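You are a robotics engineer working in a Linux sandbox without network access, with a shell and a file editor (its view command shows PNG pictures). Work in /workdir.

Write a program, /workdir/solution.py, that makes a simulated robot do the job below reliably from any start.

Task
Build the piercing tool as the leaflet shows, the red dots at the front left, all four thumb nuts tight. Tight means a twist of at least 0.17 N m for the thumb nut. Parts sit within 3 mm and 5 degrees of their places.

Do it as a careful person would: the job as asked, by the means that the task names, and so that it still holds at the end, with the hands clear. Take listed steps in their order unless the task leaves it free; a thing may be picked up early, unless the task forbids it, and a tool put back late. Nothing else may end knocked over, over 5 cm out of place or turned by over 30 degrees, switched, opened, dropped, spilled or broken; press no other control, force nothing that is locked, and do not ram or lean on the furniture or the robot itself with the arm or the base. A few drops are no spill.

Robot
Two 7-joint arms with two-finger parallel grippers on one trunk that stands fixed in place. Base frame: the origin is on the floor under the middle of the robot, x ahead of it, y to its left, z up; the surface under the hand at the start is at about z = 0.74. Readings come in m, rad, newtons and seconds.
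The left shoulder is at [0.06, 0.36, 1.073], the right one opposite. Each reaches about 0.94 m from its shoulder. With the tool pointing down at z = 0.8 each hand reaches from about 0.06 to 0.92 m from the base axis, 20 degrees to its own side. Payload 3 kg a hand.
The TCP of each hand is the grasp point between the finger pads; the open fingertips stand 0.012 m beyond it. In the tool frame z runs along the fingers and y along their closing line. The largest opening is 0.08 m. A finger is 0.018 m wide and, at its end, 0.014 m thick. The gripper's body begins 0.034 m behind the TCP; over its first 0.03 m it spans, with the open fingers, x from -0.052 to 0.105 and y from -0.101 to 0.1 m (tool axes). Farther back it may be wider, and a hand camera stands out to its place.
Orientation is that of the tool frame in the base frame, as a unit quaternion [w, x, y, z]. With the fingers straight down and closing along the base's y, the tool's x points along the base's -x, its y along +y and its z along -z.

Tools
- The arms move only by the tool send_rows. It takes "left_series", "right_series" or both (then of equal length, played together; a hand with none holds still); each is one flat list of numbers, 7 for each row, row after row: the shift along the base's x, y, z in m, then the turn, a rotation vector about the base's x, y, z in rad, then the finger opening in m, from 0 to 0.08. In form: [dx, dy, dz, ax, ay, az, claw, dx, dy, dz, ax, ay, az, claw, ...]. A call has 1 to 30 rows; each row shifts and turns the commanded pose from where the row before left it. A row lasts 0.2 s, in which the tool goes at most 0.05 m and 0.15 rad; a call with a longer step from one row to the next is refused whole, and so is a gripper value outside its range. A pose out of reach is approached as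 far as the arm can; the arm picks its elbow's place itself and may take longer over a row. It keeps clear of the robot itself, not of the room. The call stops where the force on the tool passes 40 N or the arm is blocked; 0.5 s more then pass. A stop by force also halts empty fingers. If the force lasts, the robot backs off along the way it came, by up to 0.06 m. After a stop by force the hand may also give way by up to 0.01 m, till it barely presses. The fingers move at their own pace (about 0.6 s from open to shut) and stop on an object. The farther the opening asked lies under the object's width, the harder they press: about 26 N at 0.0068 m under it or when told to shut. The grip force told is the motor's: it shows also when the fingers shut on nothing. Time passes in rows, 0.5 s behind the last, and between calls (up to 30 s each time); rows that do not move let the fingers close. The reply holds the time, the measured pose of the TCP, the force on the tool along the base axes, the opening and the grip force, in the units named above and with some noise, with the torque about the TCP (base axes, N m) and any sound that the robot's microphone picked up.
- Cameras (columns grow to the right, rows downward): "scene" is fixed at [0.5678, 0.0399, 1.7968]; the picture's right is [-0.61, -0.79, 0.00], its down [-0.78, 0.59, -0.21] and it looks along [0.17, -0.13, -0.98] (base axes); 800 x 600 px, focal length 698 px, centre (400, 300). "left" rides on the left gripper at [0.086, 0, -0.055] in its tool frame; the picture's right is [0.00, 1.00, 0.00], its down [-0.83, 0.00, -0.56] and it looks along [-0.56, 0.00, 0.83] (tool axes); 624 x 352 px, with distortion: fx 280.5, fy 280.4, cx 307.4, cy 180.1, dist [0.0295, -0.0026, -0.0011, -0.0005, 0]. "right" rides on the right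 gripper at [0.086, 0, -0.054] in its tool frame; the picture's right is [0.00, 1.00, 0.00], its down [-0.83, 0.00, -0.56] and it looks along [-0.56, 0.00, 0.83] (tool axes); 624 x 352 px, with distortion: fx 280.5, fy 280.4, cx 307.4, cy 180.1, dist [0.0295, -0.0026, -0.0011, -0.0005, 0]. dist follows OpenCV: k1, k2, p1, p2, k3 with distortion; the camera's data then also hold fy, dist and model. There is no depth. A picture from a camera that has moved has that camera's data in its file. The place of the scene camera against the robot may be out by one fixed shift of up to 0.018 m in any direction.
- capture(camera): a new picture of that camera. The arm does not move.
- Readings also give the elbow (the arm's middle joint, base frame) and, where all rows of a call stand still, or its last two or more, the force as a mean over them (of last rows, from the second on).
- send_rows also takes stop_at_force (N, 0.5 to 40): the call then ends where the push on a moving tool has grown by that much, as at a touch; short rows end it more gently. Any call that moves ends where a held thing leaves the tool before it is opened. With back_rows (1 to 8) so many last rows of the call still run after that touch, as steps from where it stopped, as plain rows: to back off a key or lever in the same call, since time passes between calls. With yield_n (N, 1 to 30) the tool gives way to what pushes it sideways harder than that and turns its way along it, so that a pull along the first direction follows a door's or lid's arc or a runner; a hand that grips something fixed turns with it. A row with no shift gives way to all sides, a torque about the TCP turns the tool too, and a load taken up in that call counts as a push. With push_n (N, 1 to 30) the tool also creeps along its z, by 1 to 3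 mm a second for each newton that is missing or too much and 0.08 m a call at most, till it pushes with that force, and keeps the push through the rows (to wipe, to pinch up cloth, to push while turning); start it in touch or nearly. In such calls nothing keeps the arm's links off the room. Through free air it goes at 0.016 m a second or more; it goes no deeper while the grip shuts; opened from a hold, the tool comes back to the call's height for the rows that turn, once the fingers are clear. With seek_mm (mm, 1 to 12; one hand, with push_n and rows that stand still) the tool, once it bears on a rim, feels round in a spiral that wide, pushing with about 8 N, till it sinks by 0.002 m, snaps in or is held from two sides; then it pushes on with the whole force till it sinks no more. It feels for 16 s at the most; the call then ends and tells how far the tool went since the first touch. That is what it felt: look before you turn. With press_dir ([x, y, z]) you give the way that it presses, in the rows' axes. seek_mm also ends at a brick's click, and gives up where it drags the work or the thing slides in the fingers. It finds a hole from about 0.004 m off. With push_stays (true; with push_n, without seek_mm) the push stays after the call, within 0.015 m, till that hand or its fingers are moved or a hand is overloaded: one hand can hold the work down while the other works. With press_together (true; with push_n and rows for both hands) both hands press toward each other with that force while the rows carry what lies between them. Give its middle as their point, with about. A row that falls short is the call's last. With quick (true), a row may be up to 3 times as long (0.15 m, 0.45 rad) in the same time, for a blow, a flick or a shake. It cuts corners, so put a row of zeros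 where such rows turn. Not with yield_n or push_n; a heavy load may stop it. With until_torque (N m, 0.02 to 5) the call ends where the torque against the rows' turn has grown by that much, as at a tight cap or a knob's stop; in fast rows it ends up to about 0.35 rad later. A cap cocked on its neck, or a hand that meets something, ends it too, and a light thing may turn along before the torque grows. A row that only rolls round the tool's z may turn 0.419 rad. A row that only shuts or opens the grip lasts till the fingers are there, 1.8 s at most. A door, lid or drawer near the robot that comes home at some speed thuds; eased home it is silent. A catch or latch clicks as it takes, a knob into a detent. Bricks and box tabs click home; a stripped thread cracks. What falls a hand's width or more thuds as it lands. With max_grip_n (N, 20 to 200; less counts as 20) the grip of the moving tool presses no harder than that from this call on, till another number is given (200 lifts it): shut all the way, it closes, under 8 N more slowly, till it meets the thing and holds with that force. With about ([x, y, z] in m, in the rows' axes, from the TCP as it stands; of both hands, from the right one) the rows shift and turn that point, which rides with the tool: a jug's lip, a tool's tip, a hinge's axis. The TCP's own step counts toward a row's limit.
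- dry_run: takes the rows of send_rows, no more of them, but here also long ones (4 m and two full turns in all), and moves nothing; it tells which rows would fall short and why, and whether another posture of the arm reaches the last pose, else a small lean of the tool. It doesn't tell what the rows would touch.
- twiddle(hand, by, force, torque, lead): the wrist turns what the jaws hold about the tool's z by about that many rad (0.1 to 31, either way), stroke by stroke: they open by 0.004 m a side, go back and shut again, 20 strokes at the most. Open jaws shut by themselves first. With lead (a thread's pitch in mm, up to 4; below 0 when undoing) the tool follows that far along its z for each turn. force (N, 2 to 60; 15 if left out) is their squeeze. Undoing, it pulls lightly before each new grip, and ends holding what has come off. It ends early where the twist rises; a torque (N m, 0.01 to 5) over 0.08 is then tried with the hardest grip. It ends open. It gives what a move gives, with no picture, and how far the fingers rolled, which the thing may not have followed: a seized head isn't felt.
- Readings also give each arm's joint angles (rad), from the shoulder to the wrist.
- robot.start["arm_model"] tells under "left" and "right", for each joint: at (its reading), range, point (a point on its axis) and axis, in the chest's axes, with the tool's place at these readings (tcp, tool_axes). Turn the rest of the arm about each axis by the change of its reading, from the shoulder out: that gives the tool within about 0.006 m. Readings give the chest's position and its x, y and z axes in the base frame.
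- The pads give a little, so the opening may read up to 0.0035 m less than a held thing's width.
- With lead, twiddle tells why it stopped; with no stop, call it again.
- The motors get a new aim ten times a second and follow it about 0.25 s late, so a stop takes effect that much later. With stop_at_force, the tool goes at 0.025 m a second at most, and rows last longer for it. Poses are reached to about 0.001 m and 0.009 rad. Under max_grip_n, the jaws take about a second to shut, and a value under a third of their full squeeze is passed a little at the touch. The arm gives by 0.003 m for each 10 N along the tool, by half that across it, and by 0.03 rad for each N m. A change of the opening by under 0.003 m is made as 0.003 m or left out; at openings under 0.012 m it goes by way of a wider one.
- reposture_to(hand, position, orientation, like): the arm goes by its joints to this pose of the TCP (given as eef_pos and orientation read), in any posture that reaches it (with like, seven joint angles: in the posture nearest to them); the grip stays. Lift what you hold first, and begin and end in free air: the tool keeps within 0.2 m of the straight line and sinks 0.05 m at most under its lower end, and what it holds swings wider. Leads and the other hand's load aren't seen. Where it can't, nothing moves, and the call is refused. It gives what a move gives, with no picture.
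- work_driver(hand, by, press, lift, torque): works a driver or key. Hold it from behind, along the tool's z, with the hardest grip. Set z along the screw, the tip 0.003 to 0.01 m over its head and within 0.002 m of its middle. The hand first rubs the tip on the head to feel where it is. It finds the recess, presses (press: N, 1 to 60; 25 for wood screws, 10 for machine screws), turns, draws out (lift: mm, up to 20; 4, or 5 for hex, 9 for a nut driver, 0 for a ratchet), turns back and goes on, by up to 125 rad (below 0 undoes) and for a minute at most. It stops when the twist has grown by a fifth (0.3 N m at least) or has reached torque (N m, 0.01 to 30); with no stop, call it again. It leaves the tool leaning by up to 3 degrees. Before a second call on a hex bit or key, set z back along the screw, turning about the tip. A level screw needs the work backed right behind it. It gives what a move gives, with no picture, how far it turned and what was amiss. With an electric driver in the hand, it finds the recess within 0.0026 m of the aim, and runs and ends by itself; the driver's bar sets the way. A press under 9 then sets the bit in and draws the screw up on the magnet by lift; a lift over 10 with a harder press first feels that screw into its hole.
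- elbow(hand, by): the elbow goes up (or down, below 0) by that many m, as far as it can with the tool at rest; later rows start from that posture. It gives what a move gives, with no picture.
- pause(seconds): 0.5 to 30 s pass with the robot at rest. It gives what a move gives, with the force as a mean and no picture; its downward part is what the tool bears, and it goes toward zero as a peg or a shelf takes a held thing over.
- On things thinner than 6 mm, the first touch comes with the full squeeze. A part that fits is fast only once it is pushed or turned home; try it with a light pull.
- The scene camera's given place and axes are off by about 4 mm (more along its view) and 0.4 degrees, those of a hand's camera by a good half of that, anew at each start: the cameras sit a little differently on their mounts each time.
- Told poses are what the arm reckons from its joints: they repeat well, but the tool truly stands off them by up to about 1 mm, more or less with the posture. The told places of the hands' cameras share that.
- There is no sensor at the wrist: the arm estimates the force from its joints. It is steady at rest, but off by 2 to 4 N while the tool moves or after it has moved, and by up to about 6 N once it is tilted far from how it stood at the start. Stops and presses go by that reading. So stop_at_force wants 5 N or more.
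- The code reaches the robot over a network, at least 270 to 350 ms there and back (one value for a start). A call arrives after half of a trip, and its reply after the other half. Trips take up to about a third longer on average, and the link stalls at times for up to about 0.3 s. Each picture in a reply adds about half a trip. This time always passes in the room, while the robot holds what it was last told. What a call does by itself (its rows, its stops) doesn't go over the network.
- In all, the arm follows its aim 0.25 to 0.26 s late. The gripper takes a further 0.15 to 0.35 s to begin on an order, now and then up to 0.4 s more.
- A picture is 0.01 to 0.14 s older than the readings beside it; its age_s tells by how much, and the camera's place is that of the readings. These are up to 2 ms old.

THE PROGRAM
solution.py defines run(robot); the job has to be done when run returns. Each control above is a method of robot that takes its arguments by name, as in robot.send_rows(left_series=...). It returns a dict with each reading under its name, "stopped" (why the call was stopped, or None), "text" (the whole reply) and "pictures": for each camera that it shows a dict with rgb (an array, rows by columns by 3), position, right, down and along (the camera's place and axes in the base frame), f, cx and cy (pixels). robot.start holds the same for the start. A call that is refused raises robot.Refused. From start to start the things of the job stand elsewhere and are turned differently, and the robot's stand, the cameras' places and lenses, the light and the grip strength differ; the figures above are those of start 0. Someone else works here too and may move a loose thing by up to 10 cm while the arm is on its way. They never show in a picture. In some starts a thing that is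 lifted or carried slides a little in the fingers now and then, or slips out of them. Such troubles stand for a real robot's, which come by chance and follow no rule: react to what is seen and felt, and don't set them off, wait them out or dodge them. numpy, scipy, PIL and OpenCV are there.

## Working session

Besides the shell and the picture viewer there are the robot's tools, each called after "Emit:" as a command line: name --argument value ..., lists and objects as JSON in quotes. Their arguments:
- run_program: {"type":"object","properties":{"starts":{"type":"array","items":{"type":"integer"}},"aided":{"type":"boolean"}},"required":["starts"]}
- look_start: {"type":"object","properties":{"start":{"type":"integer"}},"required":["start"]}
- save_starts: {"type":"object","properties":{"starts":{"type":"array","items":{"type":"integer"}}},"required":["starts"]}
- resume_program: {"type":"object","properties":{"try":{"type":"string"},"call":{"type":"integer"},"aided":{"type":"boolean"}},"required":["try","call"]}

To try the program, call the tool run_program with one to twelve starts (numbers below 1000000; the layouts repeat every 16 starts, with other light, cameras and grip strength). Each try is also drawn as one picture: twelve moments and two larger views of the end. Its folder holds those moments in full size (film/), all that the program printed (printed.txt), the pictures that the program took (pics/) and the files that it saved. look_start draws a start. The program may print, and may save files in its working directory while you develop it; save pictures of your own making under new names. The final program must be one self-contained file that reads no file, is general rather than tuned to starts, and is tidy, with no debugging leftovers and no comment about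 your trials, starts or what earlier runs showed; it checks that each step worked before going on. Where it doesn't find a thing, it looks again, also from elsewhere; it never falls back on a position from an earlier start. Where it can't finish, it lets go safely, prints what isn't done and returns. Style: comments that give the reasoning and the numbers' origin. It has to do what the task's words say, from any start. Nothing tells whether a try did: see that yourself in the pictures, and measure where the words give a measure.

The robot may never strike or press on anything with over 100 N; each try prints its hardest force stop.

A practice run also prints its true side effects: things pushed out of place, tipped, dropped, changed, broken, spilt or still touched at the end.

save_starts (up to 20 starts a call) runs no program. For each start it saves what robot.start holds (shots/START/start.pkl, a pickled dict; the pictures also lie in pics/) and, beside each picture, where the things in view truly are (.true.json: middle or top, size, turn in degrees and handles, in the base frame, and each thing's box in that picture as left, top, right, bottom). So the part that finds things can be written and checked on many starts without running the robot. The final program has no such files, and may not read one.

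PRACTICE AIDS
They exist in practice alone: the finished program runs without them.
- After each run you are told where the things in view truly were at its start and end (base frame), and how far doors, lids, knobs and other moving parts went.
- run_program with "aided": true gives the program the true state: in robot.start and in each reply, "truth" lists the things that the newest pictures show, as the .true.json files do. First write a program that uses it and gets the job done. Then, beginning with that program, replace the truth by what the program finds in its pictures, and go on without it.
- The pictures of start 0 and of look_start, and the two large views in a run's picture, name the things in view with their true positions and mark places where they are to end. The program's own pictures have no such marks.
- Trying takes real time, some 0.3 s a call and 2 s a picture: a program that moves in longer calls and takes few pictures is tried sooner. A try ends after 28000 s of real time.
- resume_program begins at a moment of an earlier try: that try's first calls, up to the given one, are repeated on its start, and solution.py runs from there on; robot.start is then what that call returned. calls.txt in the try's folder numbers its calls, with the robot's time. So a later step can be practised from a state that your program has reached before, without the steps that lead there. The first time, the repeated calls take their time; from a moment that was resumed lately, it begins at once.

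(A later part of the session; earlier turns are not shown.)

```bash
cd /workdir && cat src/60_handling.py src/65_righting.py
```

```text
# ---------------------------------------------------------------- handling

def grip_axes_over(point, yaw, tilt):
    """The tool pose whose lowest fingertip corner is level with a point, the TCP above it."""
    drop = 12 * np.cos(tilt) + 9 * abs(np.sin(tilt))
    return frame(point + UP * drop, tool_axes(yaw, tilt))


# How far above a part's underside the fingertips end. What lies lower has to stay free to go
# into its hole; on a spring, the palm has to stay above the pillars (112 mm).
TIP_HEIGHT = {DIE_PLATE: 2.5, STRIPPER: 2, HOLDER: 2.5, BACKING: 6, SPACER: 2.5, NUT: 3,
              SPRING: 46, **dict.fromkeys(BUTTONS, 9), **dict.fromkeys(PUNCHES, 45.5)}
SLACK = 10.0  # how much wider than a part the fingers open beside it
# Spreads for a fit along the level, closing and upright axes of a grip. The pads centre and square
# a part, and the table set its height. It can slide down, and a plate can also swivel.
IN_HAND = np.array([1, 0.15, 0.3, 0.005, 0.02, 0.005])
SUNK = np.array([1e-3, 1e-3, 5, 1e-5, 1e-5, 1e-5])
SWIVELLED = np.array([4, 0.15, 4, 0.005, 0.15, 0.005])


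class Handler(Bench):
    """Taking parts up and putting them down."""

    ROOM = 22.0  # kept free round a part for a finger, with a margin

    def __init__(self, robot):
        super().__init__(robot)
        self.reserved = []  # where things are to go, so that nothing is put down there
        self.barred = []  # where the present load could not be put down
        self.misgrips = []  # the tool poses at which a grip has failed in the present step

    def arms_for(self, part):
        """The arms, first the one on the side where the part's kind is laid out."""
        on_left = part.shape.round and part.shape is not NUT
        return [self.left, self.right] if on_left else [self.right, self.left]

    def free_spots(self, part, arm, keep_off=()):
        """Places within easy reach and with room for the fingers all round, nearest first."""
        to_parts = floor_plan([other for other in self.parts if other is not part])
        to_area = floor_plan([*self.reserved, *self.barred, *keep_off])
        spots = area_grid(10, TABLE).reshape(-1, 3)
        # An upright hand reaches 800 mm from its shoulder; the table begins at x = 540.
        spots = spots[(norm((spots - arm.shoulder)[:, :2]) < 765)
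                      & (spots[:, 1] > AREA_LOW[1] + 90) & (spots[:, 1] < AREA_HIGH[1] - 90)]
        rolling = part.tumbled and part.shape.round
        body = rod(part.shape.height + 10, 0, 0) if rolling else part.shape.solids[0]
        rim, options = outline(body, 0, 8)[0], []
        for spin in [0] if part.shape.round else np.arange(-90, 91, 30) * DEG:
            yaw = heading(part.bed[:3, 0]) + spin
            points = spots[:, None] + carry(flat(0, 0, 0, yaw), rim)
            room = np.minimum(to_parts(points), to_area(points) - 4).min(1)
            cost = norm(spots - part.middle) + 60 * abs(spin) + 8 * (36 - room).clip(0)
            good = (room > self.ROOM + 2) & (points[..., 0].min(1) > 575)
            options += [(c, spot, yaw) for c, spot in zip(cost[good], spots[good])]
        chosen = []
        for _, spot, yaw in sorted(options, key=first):
            if all(norm(spot - other) > 25 for other, other_yaw in chosen if other_yaw == yaw):
                chosen.append((spot, yaw))
                yield flat(*spot, yaw)

    def room_down_to(self, arm, tool, part, span, least):
        """The narrowest gap on a hand's way down to a part, or 0 if that is not over the least."""
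        # Each failed grip calls for one that differs more.
        if any(norm(miss[:3, 3]) < 15 and norm(turn_vector(miss[:3, :3])) < 0.15 * count
               for count, miss in enumerate((inverse(tool) @ pose for pose in self.misgrips), 1)):
            return 0
        gaps = []
        for height in range(0, 120, 15):  # the finished tool is 134 mm high
            gaps.append(self.clearance(arm, shifted(tool, UP * height), span + SLACK, [part]))
            if gaps[-1] <= least:
                return 0
        return min(gaps)

    def best_hold(self, arm, part, pose, tilt, offset, yaws):
        """The best of the yaws for holding a part that is at a pose, as (merit, tool pose)."""
        shape = part.shape
        point = carry(pose, (offset, 0, TIP_HEIGHT[shape]))
        best = -np.inf, None
        for yaw in yaws:
            tool = grip_axes_over(point, yaw, tilt)
            spare = min(arm.spare_reach(tool), arm.spare_reach(shifted(tool, 60 * UP)))
            ease = min(spare, 30) / 15 - arm.posture(tool)[2] / 3
            if spare > 7 and ease + 8 > best[0]:
                gap = self.room_down_to(arm, tool, part, shape.width, max(0.7, best[0] - ease))
                if gap:
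                    best = ease + min(gap, 8), tool
        return best

    def plan(self, arm, part, start, goal, upright_yaw=None):
        """(merit, tool pose for taking, tool pose for placing) for moving a part, or None.

        Tilting the hand, or gripping a plate off its middle, adds reach. With upright_yaw the
        hand has to end upright and at that yaw.
        """
        shape, plans = part.shape, []
        tilts = [0, 12, 20, 28, 35] if shape.round else [0, 8, 14, 20]
        if shape.round and goal[2, 3] < TABLE + 1:
            tilts += [-12, -20]  # leans away from the tall tool, but sees too flat for seating
        holds = [(0, 0)] if shape.round else list(itertools.product((0, 6, 12), (0, np.pi)))
        for tilt in np.array(tilts if upright_yaw is None else [0]) * DEG:
            for offset, end in holds:
                cost = max(8 * tilt, -30 * tilt) + 0.15 * offset
                if plans and max(plan[0] for plan in plans) > 20 - cost:
                    continue
                ends = []
                for pose in (start, goal):
                    yaws = ALL_ROUND if shape.round else [heading(pose[:3, 0]) + end]
                    if pose is goal and upright_yaw is not None:
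                        yaws = [upright_yaw]
                    ends.append(self.best_hold(arm, part, pose, tilt, offset * np.cos(end), yaws))
                    if ends[-1][1] is None:
                        break
                else:
                    plans.append((ends[0][0] + ends[1][0] - cost, ends[0][1], ends[1][1]))
        return max(plans, key=first, default=None)

    def over(self, arm, tool, least):
        """The lowest pose over another down to which the fingers are free to open and shut."""
        for height in range(130, least, -5):
            if self.clearance(arm, shifted(tool, UP * (height - 5)), (20, 80)) < 5:
                return shifted(tool, UP * height)
        return shifted(tool, UP * least)

    def close_views(self, arm, point, tool, height, spins=(90, -90, 180)):
        """Views of a point: first from over a tool pose, then from as many sides as can be."""
        yaw = arm.posture(tool)[1]
        sides = [grip_axes_over(point, yaw + spin * DEG, 0) for spin in spins]
        for pose in (self.over(arm, pose, height) for pose in [tool, *sides]):
            if arm.spare_reach(pose) > 3:
                self.travel(arm, pose, opening=80)
                yield arm.look()

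    def inspect(self, arm, part, tool, height, roughly):
        """Correct a part's place from over a pose, or from other sides if it is hidden there."""
        views = []
        for view in self.close_views(arm, part.middle, tool, height):
            views.append(view)
            if self.relocate(part, views, roughly):
                return
        raise Setback(f"the {part.name} does not show where it should be")

    def grasp(self, arm, part, tool):
        """Look at a part from close by, and shut the fingers on it."""
        before, span, height = part.pose, part.span(tool), 50 if part.tumbled else 30
        self.inspect(arm, part, tool, height, roughly=part.tumbled)
        if part.shape.round and np.sin(part.tilt) < 0.1:
            tool = shifted(tool, part.pose[:3, 3] - before[:3, 3])
        else:
            tool = part.pose @ inverse(before) @ tool
        if norm(turn_vector(arm.aim[:3, :3].T @ tool[:3, :3])) > 0.3:
            self.travel(arm, self.over(arm, tool, 30))
        arm.set_fingers(part.breadth(tool) + SLACK)
        # Where the hand leans sideways, its lower finger sets the limit.
        fingers = carry(tool, np.vstack([hull_of(solid, 0) for solid in finger_solids(arm.width)]))
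        tool = shifted(tool, UP * max(0, TABLE + 1 - fingers[:, 2].min()))
        self.misgrips.append(tool)  # unless it proves to be good
        if arm.move(shifted(tool, UP * (height - 5)), tool, step=4, stop_at_force=10):
            raise Setback(f"the fingers met something on the way to the {part.name}")
        arm.settle(tool, within=0.7)
        arm.set_fingers(0)
        if not arm.holds(span):
            raise Setback(f"the fingers shut to {arm.width:.0f} mm on the {part.name}")
        self.misgrips.pop()

    def take(self, arm, part, tool):
        self.grasp(arm, part, tool)
        held = UP * TIP_HEIGHT[part.shape] if not part.tumbled else part.shape.centre
        grip, arm.origin = inverse(arm.pose) @ part.pose, part.pose
        if not part.shape.round:
            held = part.shape.solids[0, :3]
            grip = squared(grip, carry(grip, held), np.array([0, 1, 0]))
            arm.origin = squared(part.pose, part.middle, UP)
        # The pads have centred and squared it.
        arm.load, arm.grip = part, shifted(grip, (0, -carry(grip, held)[1], 0))
        if arm.rise(15, step=5) or not arm.loaded:
            raise Setback(f"the {part.name} did not come up")

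    def measure_grip(self, arm, view):
        """See how the load sits in the fingers; returns how far it has slid down."""
        part, far = arm.load, (12, 8, 5, 3, 2, 1.5)
        part.pose, closing = arm.pose @ arm.grip, arm.pose[:3, 1]
        was_up, expected = part.pose[:3, :3] @ arm.origin[2, :3], part.pose
        axes = np.column_stack([np.cross(closing, was_up), closing, was_up])
        if part.shape.round:
            # One view cannot tell a small part's sinking from a shift, so it takes a clear case.
            others = [other for other in self.parts if other is not part]
            sunk, deep = (Part(part.shape, shifted(part.pose, UP * by)) for by in (0, -5))
            for trial in (sunk, deep):
                fit([trial], [view], others, SUNK, reaches=far if trial is sunk else far[2:])
            seen = [np.dot(support(trial, [view], others), (1, 0.5)) for trial in (sunk, deep)]
            if seen[1] > seen[0] + 0.25:
                sunk = deep
            if sunk.middle[2] < part.middle[2] - 1.5:
                part.pose = sunk.pose
            fit([part], [view], self.parts, IN_HAND, axes, reaches=(4, 3, 2, 1.5))
        else:
            fit([part], [view], self.parts, SWIVELLED, axes, reaches=far)
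        if support(part, [view], self.parts)[0] > 0.15:
            arm.grip = inverse(arm.pose) @ part.pose
        if not arm.loaded:
            raise Setback(f"the {part.name} has slipped out")
        return (expected - arm.pose @ arm.grip)[2, 3]

    @staticmethod
    def tool_for(arm, place, tool):
        """The tool pose, near the given one, that brings the load onto a place."""
        spin = heading((inverse(place) @ tool @ arm.grip)[:3, 0]) if arm.load.shape.round else 0
        return place @ flat(0, 0, 0, spin) @ inverse(arm.grip)

    def homes(self, part):
        """A punch's hole in the stand, which is a safer place for it than on its tip."""
        was = {other.shape: other.pose for other in self.first_places}
        return [stand.pose @ inverse(was[STAND]) @ was[part.shape] for stand in self.loose(STAND)
                if was and part.shape in PUNCHES and not self.barred]

    def put_down(self, arm, place, tool):
        part, there = arm.load, Part(arm.load.shape, place)
        base = there.bed[2, 3]
        depth = 0 if base < TABLE + 1 else TABLE + STAND.height - base
        self.barred.append(there)  # unless it proves to be free
        self.travel(arm, shifted(self.tool_for(arm, place, tool), UP * (depth + 12)))
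        self.measure_grip(arm, arm.look())
        tool = self.tool_for(arm, place, tool)
        arm.move(shifted(tool, UP * (depth + 5)), shifted(tool, UP * -1.5), step=2, stop_at_force=6)
        # If it stops short in a second place as well, it just hangs lower than it seemed to.
        if arm.pose[2, 3] - tool[2, 3] > 6 and len(self.barred) == 1:
            raise Setback(f"something is in the way where the {part.name} was to be put down")
        self.barred.clear()
        part.pose = arm.pose @ arm.grip
        part.settle(part.tilt, base)
        self.release(arm)
        above = tool if depth else grip_axes_over(part.middle, arm.posture(arm.aim)[1], 0)
        self.inspect(arm, part, above, 40, roughly=True)

    @staticmethod
    def release(arm):
        arm.set_fingers(arm.width + SLACK)
        arm.load = None
        arm.rise(25)

    def fits(self, arm, part, tool, span):
        """Whether an arm gets to a pose, with room to open the fingers that hold a part."""
        return (min(arm.spare_reach(tool), arm.spare_reach(shifted(tool, 60 * UP))) > 7
                and self.room_down_to(arm, tool, part, span, 1.5) > 0)

    def let_go(self, arm):
        """Empty a hand without dropping anything, and lift it clear."""
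        arm.aim, part = arm.pose, arm.load
        if part:
            part.pose = arm.pose @ arm.grip
        if part and arm.loaded:
            arm.rise(max(15, 900 - arm.aim[2, 3]), step=4, stop_at_force=20)
            # It goes down the same way up as it was taken, which is known to clear the table.
            rest = inverse(Part(part.shape, arm.origin).bed) @ arm.origin
            homes = self.homes(part) if rest[2, 2] > 0.9 else []
            for spot in itertools.chain(homes, self.free_spots(part, arm)):
                for spin in ALL_ROUND[::3] if part.shape.round else [0]:
                    place = spot @ flat(0, 0, 0, spin) @ rest
                    if self.fits(arm, part, tool := place @ inverse(arm.grip), arm.width):
                        return self.put_down(arm, place, tool)
            raise Setback(f"there is no room to put the {part.name} down")
        if part:
            arm.load = None
            self.note_lost(part)
            self.barred.clear()
        arm.set_fingers(arm.width + SLACK)
        arm.rise(max(0, 900 - arm.aim[2, 3]))


# ---------------------------------------------------------------- setting fallen parts up

class Way(NamedTuple):
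    """A way to take a fallen part and put it down. The poses refer to the part's bed."""
    taking: np.ndarray  # of the tool
    placing: np.ndarray  # of the tool
    place: np.ndarray  # of the part
    span: float  # between the pads


def headroom(tool):
    """How far the hand is above z = 0, where its roughly known body counts 2 mm less."""
    fingertips = carry(tool, [(-9, 0, 12), (9, 0, 12)])
    return min(fingertips[:, 2].min(), carry(tool, HAND_CORNERS)[:, 2].min() - 2)


def ways_up(shape, tilt):
    """Ways, best first, to turn a lying part up by swinging the hand about its closing line.

    Close to the table the hand has only some 80 degrees of swing. So a squat part may be let go
    askew, by up to 0.4 of the angle at which it would tip over. An upturned one takes two swings.
    """
    lying, goal = shape.resting(tilt, 0), 0
    tipping = np.arctan2(2 * shape.solids[-1, 3], shape.height)
    if tilt > 135 * DEG:
        goal, tipping = 90 * DEG, 25 * DEG  # for a nut on its rim, which is 10 mm wide
    places = [(share, shape.resting(goal + share * tipping, 0))
              for share in ([0] if shape in PUNCHES else [0, 0.2, 0.4])]
    axis = carry(lying, np.outer(np.arange(2 * shape.solids[0, 2] - shape.top, shape.top), UP))
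    ways = []
    for yaw, lean in itertools.product((0, np.pi), np.arange(12, 55, 4) * DEG):
        options = []
        for x, z in itertools.product(range(-8, 34, 2), (1.5, 3, 6, 10)):
            taking = grip_axes_over(np.array([x, 0, z]), yaw, lean * np.cos(yaw))
            # So many mm of the body's axis lie between the pads.
            pinched = (abs(carry(inverse(taking), axis) - 3 * UP) < 9).all(1).sum()
            for share, place in places if pinched > 4 else ():
                placing = place @ inverse(lying) @ taking
                if (room := min(headroom(taking), headroom(placing))) > 1.2:
                    steepest = max(lean, np.arccos(-placing[2, 2]))
                    merit = min(pinched, 10) / 2 + min(room, 4) - 4 * share - 6 * steepest
                    options.append((merit, Way(taking, placing, place, shape.width)))
        ways += sorted(options, key=first, reverse=True)[:1]
    return [way for _, way in sorted(ways, key=first, reverse=True)]


def ways_aside(shape, tilt):
    """Ways to move a lying part as it lies: gripped across, or by its ends beside an obstacle."""
    lying, ways = shape.resting(tilt, 0), []
    body = carry(lying, shape.solids[0, :3])
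    holds = [(yaw, (body[0], 0)) for yaw in (0, 180)]
    if abs(np.cos(tilt)) < 0.2:
        holds += [(yaw, (0, y)) for y in (0, -5, 5) for yaw in (90, -90)]
    for lean, (yaw, point) in itertools.product((0, 15, 28, -15), holds):
        tool = grip_axes_over(np.append(point, max(2, body[2] - 7)), yaw * DEG, lean * DEG)
        ways.append(Way(tool, tool, lying, Part(shape, lying).span(tool)))
    return ways


def plate_ways(shape, lying, place):
    """Ways, best first, to take a plate from one pose to another with the same sides along y."""
    plate, ways = Part(shape, lying), []
    for yaw, lean in itertools.product((0, np.pi), np.arange(-55, 56, 5) * DEG):
        options = []
        # The depths suit a plate that lies flat, stands on edge or stands on end.
        for x, depth in itertools.product((0, -6, 6, -12, 12), (6.5, 8.5, 12, 17, 33, 65, 72)):
            taking = grip_axes_over(plate.crown + (x, 0, -depth), yaw, lean)
            placing = place @ inverse(lying) @ taking
            off_middle = norm(carry(taking, 3 * UP) - plate.middle)
            steepest = max(abs(lean), np.arccos(-placing[2, 2].clip(-1)))
            if off_middle < 20 and steepest < 56 * DEG:
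                to_plate = distance_to(PALM, carry(inverse(taking), plate.skin)).min() - 2
                if (room := min(headroom(taking), headroom(placing), to_plate)) > 1.2:
                    merit = min(room, 4) / 4 + min(to_plate, 5) / 2 - off_middle / 3 - 6 * steepest
                    options.append((merit, Way(taking, placing, place, plate.span(taking))))
        ways += sorted(options, key=first, reverse=True)[:1]
    return [way for _, way in sorted(ways, key=first, reverse=True)]


def beds_under(part):
    """The beds from which a part may be taken, best first."""
    if part.shape.round:
        # An upturned part has no front, and either end of a spacer or spring will do for its top.
        two_ended = part.shape in (SPACER, SPRING)
        spins = ALL_ROUND[::3] if part.upturned else (0, np.pi) if two_ended else (0,)
        return [part.bed @ flat(0, 0, 0, spin) for spin in spins]
    # A plate's bed leans with it, but sideways only as far as the wide palm can follow.
    level = Part(part.shape, squared(part.pose, part.middle, UP))
    lean, ahead = turn_vector(part.pose[:3, :3] @ level.pose[:3, :3].T), level.bed[:3, 0]
    rolls = dict.fromkeys(np.clip(lean @ ahead, -most * DEG, most * DEG) for most in (20, 10, 0))
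    return [pivoted(level.bed, part.middle, lean + (roll - lean @ ahead) * ahead) for roll in rolls]


class Righter(Handler):
    """A round part that slips out of the fingers mostly falls over, and a plate now and then."""

    def takings(self, part, pose, ways):
        """(arm, way, bed) for each of the ways that is open while a part is at a pose."""
        there = Part(part.shape, pose)
        for arm, way, bed in itertools.product(self.arms_for(part), ways, beds_under(there)):
            tool = bed @ way.taking
            if self.fits(arm, part, tool, there.breadth(tool)) and arm.can_work_at(tool):
                yield arm, way, bed

    def new_beds(self, part, arm, keep_off):
        """Free beds. A round part's lie across the arm: the wrist bends most freely sideways."""
        spots = self.free_spots(part, arm, keep_off)
        for spot in itertools.islice(spots, 40 if part.shape.round else 150):
            bearing = heading(spot[:3, 3] - arm.shoulder)
            if part.shape.round:
                for angle in (105, -105, 80, -80, 130, -130, 55, -55, 155, -155):
                    yield flat(*spot[:3, 3], bearing + angle * DEG)
            else:
                yield from (spot, spot @ flat(0, 0, 0, np.pi))

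    def move_fallen(self, part, ways, beds_for, next_ways=None):
        """Take a fallen part in one of the ways to one of an arm's beds, where one of the next
        ways is open; False if no hand can."""
        def suits(bed):
            return self.fits(arm, part, bed @ way.placing, way.span) and (
                not next_ways or any(self.takings(part, bed @ way.place, next_ways[:3])))

        for arm, way, old in self.takings(part, part.pose, ways):
            for new in itertools.islice(filter(suits, beds_for(arm)), 6):
                if arm.can_work_at(old @ way.taking, new @ way.placing):
                    if part.shape.round:
                        part.pose = old @ part.shape.resting(part.tilt, 0)
                    self.take(arm, part, old @ way.taking)
                    self.put_down(arm, new @ way.place, new @ way.placing)
                    self.park(arm)
                    return True
        return False

    def set_up(self, part, keep_off):
        """Turn a fallen part up, or else lay it where there is room for that."""
        def in_stand(_):
            return [home @ flat(0, 0, 0, spin)
                    for home in self.homes(part) for spin in ALL_ROUND[::2]]

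        def on_table(arm):
            return self.new_beds(part, arm, keep_off)

        if not part.shape.round:
            return self.set_plate_up(part, on_table)
        up = ways_up(part.shape, part.tilt)
        last_swing = ways_up(part.shape, 90 * DEG) if part.upturned else up
        plans = [(up, on_table), (ways_aside(part.shape, part.tilt), on_table, last_swing)]
        if self.homes(part) or part.upturned:
            plans.insert(0, (up, on_table, last_swing) if part.upturned else (up, in_stand))
        return any(self.move_fallen(part, *plan) for plan in plans)

    def set_plate_up(self, plate, beds_for):
        """One on edge is tipped over. An upturned one is swung onto its end, and then down."""
        shape = plate.shape
        level = Part(shape, squared(plate.pose, plate.middle, UP))
        lying = inverse(level.bed) @ level.pose
        # Tipped off its edge, it is to end up in the middle of the bed.
        aside = shifted(lying, (0, lying[1, 2] * (shape.width + shape.top) / 2, 0))
        plans = [(plate_ways(shape, lying, aside), beds_for)]
        if level.upturned or level.on_end:
            quarter = turn((0, -90 * DEG, 0))
            standing = lying if level.on_end else shape.laid(quarter @ lying[:3, :3], 0)
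            down = plate_ways(shape, standing, shape.laid(quarter @ standing[:3, :3], 0))
            swings = down if level.on_end else [
                way for axes in (quarter, quarter.T)
                for way in plate_ways(shape, lying, shape.laid(axes @ lying[:3, :3], 0))]
            plans = [(swings, beds_for), (*plans[0], swings)]
            if level.upturned:
                plans.insert(0, (swings, beds_for, down))
        if not (self.tip_flat(plate) or any(self.move_fallen(plate, *plan) for plan in plans)):
            return False
        if not plate.tumbled:
            self.note_lost(plate)  # a new search makes sure of its top and of its left end
            self.survey()
        return True

    def tip_flat(self, plate):
        """Push a plate off its long edge onto its underside; False if that cannot be done here."""
        face, width = plate.pose[:3, 2], plate.shape.width
        foot = plate.pose[:3, 3] - UP * width / 2
        fallen = Part(plate.shape, pivoted(plate.pose, foot, swing(face, UP)))
        room = floor_plan([part for part in self.parts if part is not plate])(fallen.skin).min()
        if abs(plate.pose[2, 1]) < 0.998 or room < 15 or fallen.skin[:, 0].min() < 565:
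            return False
        for arm, tilt, yaw in itertools.product(self.arms_for(plate), (0, 15), ALL_ROUND[::9]):
            tool = grip_axes_over(plate.crown + 30 * face - 9 * UP, heading(face) + yaw, tilt * DEG)
            # The pushed face rises as the plate tips, and the fingers rise with it.
            way = [shifted(tool, rise * UP - by * face) for by, rise in ((0, 0), (12, 0), (55, 4))]
            if all(self.fits(arm, plate, pose, span=0) for pose in way):
                before = plate.pose
                self.inspect(arm, plate, tool, 50, roughly=True)
                change = plate.pose @ inverse(before)
                self.travel(arm, change @ tool, opening=0)
                arm.move(*change @ np.array(way[1:]), step=2, stop_at_force=15)
                arm.rise(25)
                plate.pose = change @ fallen.pose
                return True
        return False

    def check_ends(self, button):
        """See which way up a button stands; False if it cannot be seen from enough sides."""
        arm = min(self.arms_for(button), key=lambda arm: arm.distance(button))
        tool = grip_axes_over(button.middle, -np.pi, 0)
        views = list(self.close_views(arm, button.middle, tool, 20, range(45, 360, 45)))
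        if len(views) < 3:
            return False
        if not self.relocate(button, views, roughly=True):
            raise Setback(f"the {button.name} does not show where it should be")
        upturned = chamfer_is_up(button, views, [p for p in self.parts if p is not button])
        button.settle(np.pi * upturned, button.bed[2, 3])
        if not upturned:
            self.strays.remove(button)
        return True
```

```bash
cd /workdir && cat src/70_arranging.py
```

```text
# ---------------------------------------------------------------- bringing things within reach

def pillar_feet(pose):
    return carry(pose, [(x, 0, 0) for x in PILLARS])


def ghosts(shape, poses):
    return [Part(shape, pose) for pose in poses]


def slide(pose, by):
    """The poses that a thing passes when it is pulled straight along the table."""
    return [shifted(pose, by * share) for share in np.linspace(0, 1, int(norm(by) / 10) + 2)]


def trail(pose, pillar, by):
    """The poses that the bolster passes when one pillar is pulled. Friction makes it swing
    about a point 165 mm from that pillar (as measured), and that point trails behind."""
    x = PILLARS[pillar]
    foot, pivot = carry(pose, [(x, 0, 0), (x - 165 * np.sign(x), 0, 0)])
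    poses = []
    for at in np.linspace(foot, foot + by, 10):
        outward = unit(at - pivot)
        pivot = at - 165 * outward
        poses.append(flat(*at - abs(x) * outward, heading(x * outward)))
    return poses


def walk(pose, site):
    """The poses that the bolster passes when its pillars are pulled to a site by turns."""
    poses = [pose]
    for pillar in (0, 1, 0):
        poses += trail(poses[-1], pillar, (pillar_feet(site) - pillar_feet(poses[-1]))[pillar])
    return poses


def touching(point, yaw, tilt, x=9, y=0):
    """The tool pose that sets a spot of the shut fingertips, by default their edge, on a point."""
    return frame(point, tool_axes(yaw, tilt)) @ frame((x, y, -12))


class Arranger(Righter):
    """The bolster starts beyond the left hand's reach, and the die plate and the punches beyond
    the reach of an upright hand. They are drawn nearer, after their way has been cleared."""

    def __init__(self, robot):
        super().__init__(robot)
        self.site = None
        self.stand_drawn = False
        self.stuck = set()  # what no hand could get at in the present step

    def movable(self):
        return [part for part in self.parts
                if part is not self.bolster and part.shape not in (STAND, *PUNCHES)]

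    def in_the_way(self, area, parts):
        distance = floor_plan(area)
        return [part for part in parts if distance(part.skin[::3]).min() < self.ROOM]

    def set_aside(self, part, keep_off, suits=None):
        """Move a part to a free spot that suits; False if no hand can."""
        if part.tumbled:
            return self.set_up(part, keep_off)
        spots = itertools.islice(self.free_spots(part, self.arms_for(part)[0], keep_off), 100)
        for spot in itertools.islice(filter(suits, spots) if suits else spots, 12):
            for arm in self.arms_for(part):
                if plan := self.plan(arm, part, part.pose, spot):
                    self.take(arm, part, plan[1])
                    self.put_down(arm, spot, plan[2])
                    return True
        return False

    def make_room(self, part, keep_off):
        """Move a part's nearest neighbour well away; a tall one hinders from farther off."""
        def gap(other, pose):
            return to_part(carry(pose, other.shape.skin)).min() - 1.5 * other.shape.height

        to_part = floor_plan([part])
        for other in sorted(self.movable(), key=lambda other: to_part(other.skin).min()):
            if other is not part and gap(other, other.pose) < self.ROOM and self.set_aside(
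                    other, keep_off, lambda spot: gap(other, spot) > self.ROOM + 3):
                return True
        return False

    def free(self, part, keep_off=(), suits=None):
        """Get a part to a free spot, or else do something that helps towards that."""
        if self.set_aside(part, keep_off, suits):
            return
        cornered = self.in_the_way([self.bolster, *self.loose(STAND)], [part])
        if not (cornered or part.shape.round) and self.right.distance(part) > 785:
            return self.bring_plate(part)
        if not ((not cornered and self.make_room(part, keep_off))
                or self.rake(part) or self.make_room(part, keep_off)):
            self.misgrips.clear()
            self.stuck.add(part)
            raise Setback(f"no hand can get at the {part.name}")

    def clear(self, area, parts):
        """Take parts off an area. One that is stuck stays: what corners it is about to move."""
        for _ in self.parts:
            blocking = self.in_the_way(area, [part for part in parts if part not in self.stuck])
            if not blocking:
                return
            self.free(max(blocking, key=lambda part: part.shape.height), area)
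        raise Setback("the way cannot be cleared")

    def stand_pull(self):
        """How far to draw the stand: till its punches are 850 mm from the shoulder, which takes
        a tilt of 20 degrees, but well short of the 5 cm that it may end out of place."""
        farthest = max(map(self.left.distance, self.loose(*PUNCHES)), default=0)
        if self.stand_drawn or farthest < 864:
            return np.zeros(3)
        way = (self.left.shoulder - self.needed(STAND)[0].middle) * (1, 1, 0)
        return unit(way) * min(farthest - 850, 38)

    def stand_way(self):
        return ghosts(STAND, slide(self.needed(STAND)[0].pose, self.stand_pull()))

    def handy(self, site, spare):
        """Whether both hands, held upright, get over both studs with so many mm to spare."""
        return all(arm.spare_reach(frame(stud, tool_axes(0))) > spare
                   for stud in carry(site, [(x, 0, 50) for x in STUDS])
                   for arm in (self.left, self.right))

    def choose_site(self):
        """A place for the bolster where both hands get over both studs, with little in the way."""
        pose, to_stand, options = self.bolster.pose, floor_plan(self.stand_way()), []
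        for x, y in itertools.product(range(660, 741, 10), range(-40, 41, 10)):
            site = flat(x, y, TABLE, -np.pi / 2)
            if self.handy(site, 18):
                blocking = self.in_the_way(ghosts(BOLSTER, walk(pose, site)), self.movable())
                crowding = max(0, 45 - to_stand(Part(BOLSTER, site).skin).min())
                cost = sum(1 if part.shape.round else 3 for part in blocking) + crowding / 10
                options.append((cost + norm(site[:3, 3] - pose[:3, 3]) / 200, site))
        return min(options, key=first)[1]

    def pillar_hold(self, point, by):
        """An arm and a pose for gripping a pillar so that a pad, not friction, pushes it."""
        options = []
        for arm, tilt, side, askew in itertools.product(
                (self.right, self.left), (0, 10, 20, 28, 35), (-90, 90), range(-45, 46, 15)):
            tool = grip_axes_over(point, heading(by) + (side + askew) * DEG, tilt * DEG)
            spare = min(arm.spare_reach(shifted(tool, step)) for step in (0, by, 50 * UP))
            if spare > 7:
                # A nearly stretched arm is stiff, so its force comes with a jolt, and one that
                # pushes outward also bears down on the pillar.
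                outward = max(0, unit(by) @ along(heading(point - arm.shoulder)))
                cost = tilt / 20 + (askew / 20) ** 2 + max(0, 50 - spare) / 20 + 4 * outward ** 2
                options.append((cost + (norm(arm.aim[:3, 3] - point) > 300) / 2, arm, tool))
        for _, arm, tool in sorted(options, key=first):
            if all(self.clearance(arm, shifted(tool, share * by), 36, ignore) > 3
                   for share, ignore in [(0, []), (0.5, [self.bolster]), (1, [self.bolster])]):
                return arm, tool
        raise Setback("no hand can grip the bolster's pillar")

    def pull_pillar(self, pillar, by):
        bolster = self.bolster
        foot = pillar_feet(bolster.pose)[pillar]
        # With the fingertips 72 mm up the palm clears the pillar, and the bolster does not tip.
        arm, tool = self.pillar_hold(foot + 72 * UP, by)
        self.travel(arm, shifted(tool, 45 * UP), opening=80)
        self.check(arm, bolster)
        tool = shifted(tool, pillar_feet(bolster.pose)[pillar] - foot)
        if arm.move(tool, step=5, opening=36, stop_at_force=10):
            raise Setback("the fingers met something on the way to the pillar")
        arm.set_fingers(0)
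        # The arm gives 0.55 mm for each newton; it takes 20 N to draw the bolster lengthwise
        # and 13 N to swing one end round.
        lengthwise = abs(unit(by) @ bolster.pose[:3, 0])
        give = 0.55 * (13 + 7 * lengthwise)
        arm.move(shifted(tool, by + give * unit(by)), step=3)
        moved = (arm.pose[:3, 3] - tool[:3, 3]) * (1, 1, 0)
        arm.move(shifted(tool, moved), step=5)  # slacken, so that the hand does not spring on
        arm.set_fingers(36)
        arm.rise(45, step=10)
        arm.set_fingers(80)
        bolster.pose = trail(bolster.pose, pillar, moved)[-1]
        self.check(arm, bolster, roughly=True)

    def bring_bolster(self):
        if self.site is None:
            self.site = self.choose_site()
            self.reserved = [Part(BOLSTER, self.site), *self.stand_way()]
        self.clear(ghosts(BOLSTER, walk(self.bolster.pose, self.site)), self.movable())
        for _ in range(10):
            misses = pillar_feet(self.site) - pillar_feet(self.bolster.pose)
            if norm(misses).max() < (21 if self.handy(self.bolster.pose, 14) else 8):
                return
            pillar = 0 if norm(misses[0]) > min(12, norm(misses[1])) else 1
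            self.pull_pillar(pillar, misses[pillar] / np.ceil(norm(misses[pillar]) / 70))
        raise Setback("the bolster does not get to its site")

    def bring_stand(self):
        """Draw the stand by its middle punch, which does not turn it."""
        arm, stand, by = self.left, self.needed(STAND)[0], self.stand_pull()
        if not by.any():
            return
        self.clear(self.stand_way(), self.movable())
        punch = min(self.loose(*PUNCHES), key=lambda part: norm(part.middle - stand.middle))
        # At the very end of the reach, only the pads' front corners take the punch.
        holds = (self.best_hold(arm, punch, shifted(punch.pose, short * (unit(by) - UP)),
                                tilt * DEG, 0, ALL_ROUND)[1]
                 for tilt, short in ((20, 0), (28, 0), (35, 0), (42, 0), (42, 4), (42, 8)))
        tool = next((tool for tool in holds if tool is not None), None)
        if tool is None:
            self.misgrips.clear()
            raise Setback("the punch stand is out of reach")
        self.grasp(arm, punch, tool)
        self.stand_drawn = True
        arm.move(shifted(arm.aim, by), step=3)
        arm.set_fingers(punch.shape.width + SLACK)
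        arm.rise(30)
        arm.set_fingers(80)
        before, stand.pose = stand.pose, shifted(stand.pose, by)
        self.check(arm, stand, roughly=True)
        for punch in self.loose(*PUNCHES):
            punch.pose = stand.pose @ inverse(before) @ punch.pose

    def bring_plate(self, plate):
        """Draw a plate that is too far off to be gripped, by pressing the fingertips on it."""
        arm, options = self.right, []
        out = (plate.middle - arm.shoulder) * (1, 1, 0)
        others = [part for part in self.parts if part is not plate]
        for bearing in np.arange(-6, 7) * DEG:
            by = 772 * along(heading(out) + bearing) - out
            blocking = self.in_the_way(ghosts(plate.shape, slide(plate.pose, by)), others)
            fixed = sum(part not in self.movable() for part in blocking)
            options.append((100 * fixed + len(blocking) + norm(by) / 60, by))
        by = min(options, key=first)[1]
        self.clear(ghosts(plate.shape, slide(plate.pose, by)),
                   [part for part in self.movable() if arm.distance(part) < arm.distance(plate)])
        for tilt in (10, 20, 28, 35, 40):
            tool = touching(plate.crown, heading(out) + np.pi, tilt * DEG)
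            if arm.spare_reach(shifted(tool, -3 * UP)) > 5:
                break
        self.drag(arm, plate, tool, by)

    def open_ways(self, part):
        """The ways along which a part can be drawn, best first, each as six shifts."""
        others, skin = [other for other in self.parts if other is not part], part.skin
        flanks, to_others = skin[skin[:, 2] > skin[:, 2].min() + 2], floor_plan(others)
        options = []
        for angle in ALL_ROUND[::2]:
            for length in (30, 50) if part.shape.round else (30, 60, 100, 150, 200):
                way = np.linspace(0, length * along(angle), 6)
                if any(other.gap_to(flanks + step) < -1 for other in others for step in way[1:]):
                    break
                # Towards free space, but not towards the table's edge or out of reach.
                end, there = part.middle + way[-1], shifted(part.pose, way[-1])
                cost = (length / 4 - min(to_others(end), part.shape.width / 2 + 25)
                        + 3 * max(0, 590 - end[0]) + norm(end - self.bolster.middle) / 20)
                if not part.shape.round and self.plan(self.right, part, there, there):
                    cost -= 100  # one pull does it
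                options.append((cost, way))
        return [way for _, way in sorted(options, key=first)[:16]]

    def rake(self, part):
        """Draw a part out of a corner that is too tight for gripping it; False if no hand can."""
        # Pressed near its rear rim, a standing part does not tip.
        rear = part.shape.width / 2 - 3 if part.shape.round and np.sin(part.tilt) < 0.1 else 0
        ways = self.open_ways(part)
        for (tilt, x), share, way, y, arm, yaw in itertools.product(
                ((0, 0), (0, 6), (20, 9), (35, 9), (50, 9)), (1, 0.5) if rear else (0,), ways,
                (0, -9, 9), self.arms_for(part), ALL_ROUND[::3]):
            tool = touching(part.crown - share * rear * unit(way[-1]), yaw, tilt * DEG, x, y)
            if (all(self.fits(arm, part, shifted(tool, step), span=-SLACK) for step in way)
                    and arm.can_work_at(tool, shifted(tool, way[-1]))):
                self.drag(arm, part, tool, way[-1])
                return True
        return False

    def drag(self, arm, part, tool, by):
        """Press the shut fingertips on a part, which they touch at a pose, and draw it along."""
        before = part.middle
        self.inspect(arm, part, tool, 30, roughly=part.tumbled)
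        tool = shifted(tool, part.middle - before)
        arm.set_fingers(0)
        self.travel(arm, shifted(tool, 6 * UP))
        arm.settle(shifted(tool, 5 * UP), within=1)
        arm.move(shifted(tool, -6 * UP), step=1, stop_at_force=6)
        # 2 mm beyond the touch make some 4 N, and rubber grips a part better than the table does.
        start = shifted(tool, UP * (arm.pose[2, 3] - tool[2, 3] - 2))
        arm.move(start)
        arm.move(shifted(start, by), step=3, stop_at_force=20)
        by = (arm.pose - start)[:3, 3] * (1, 1, 0)
        arm.rise(20)
        part.pose = shifted(part.pose, by)
        self.inspect(arm, part, shifted(tool, by), 35, roughly=True)
```

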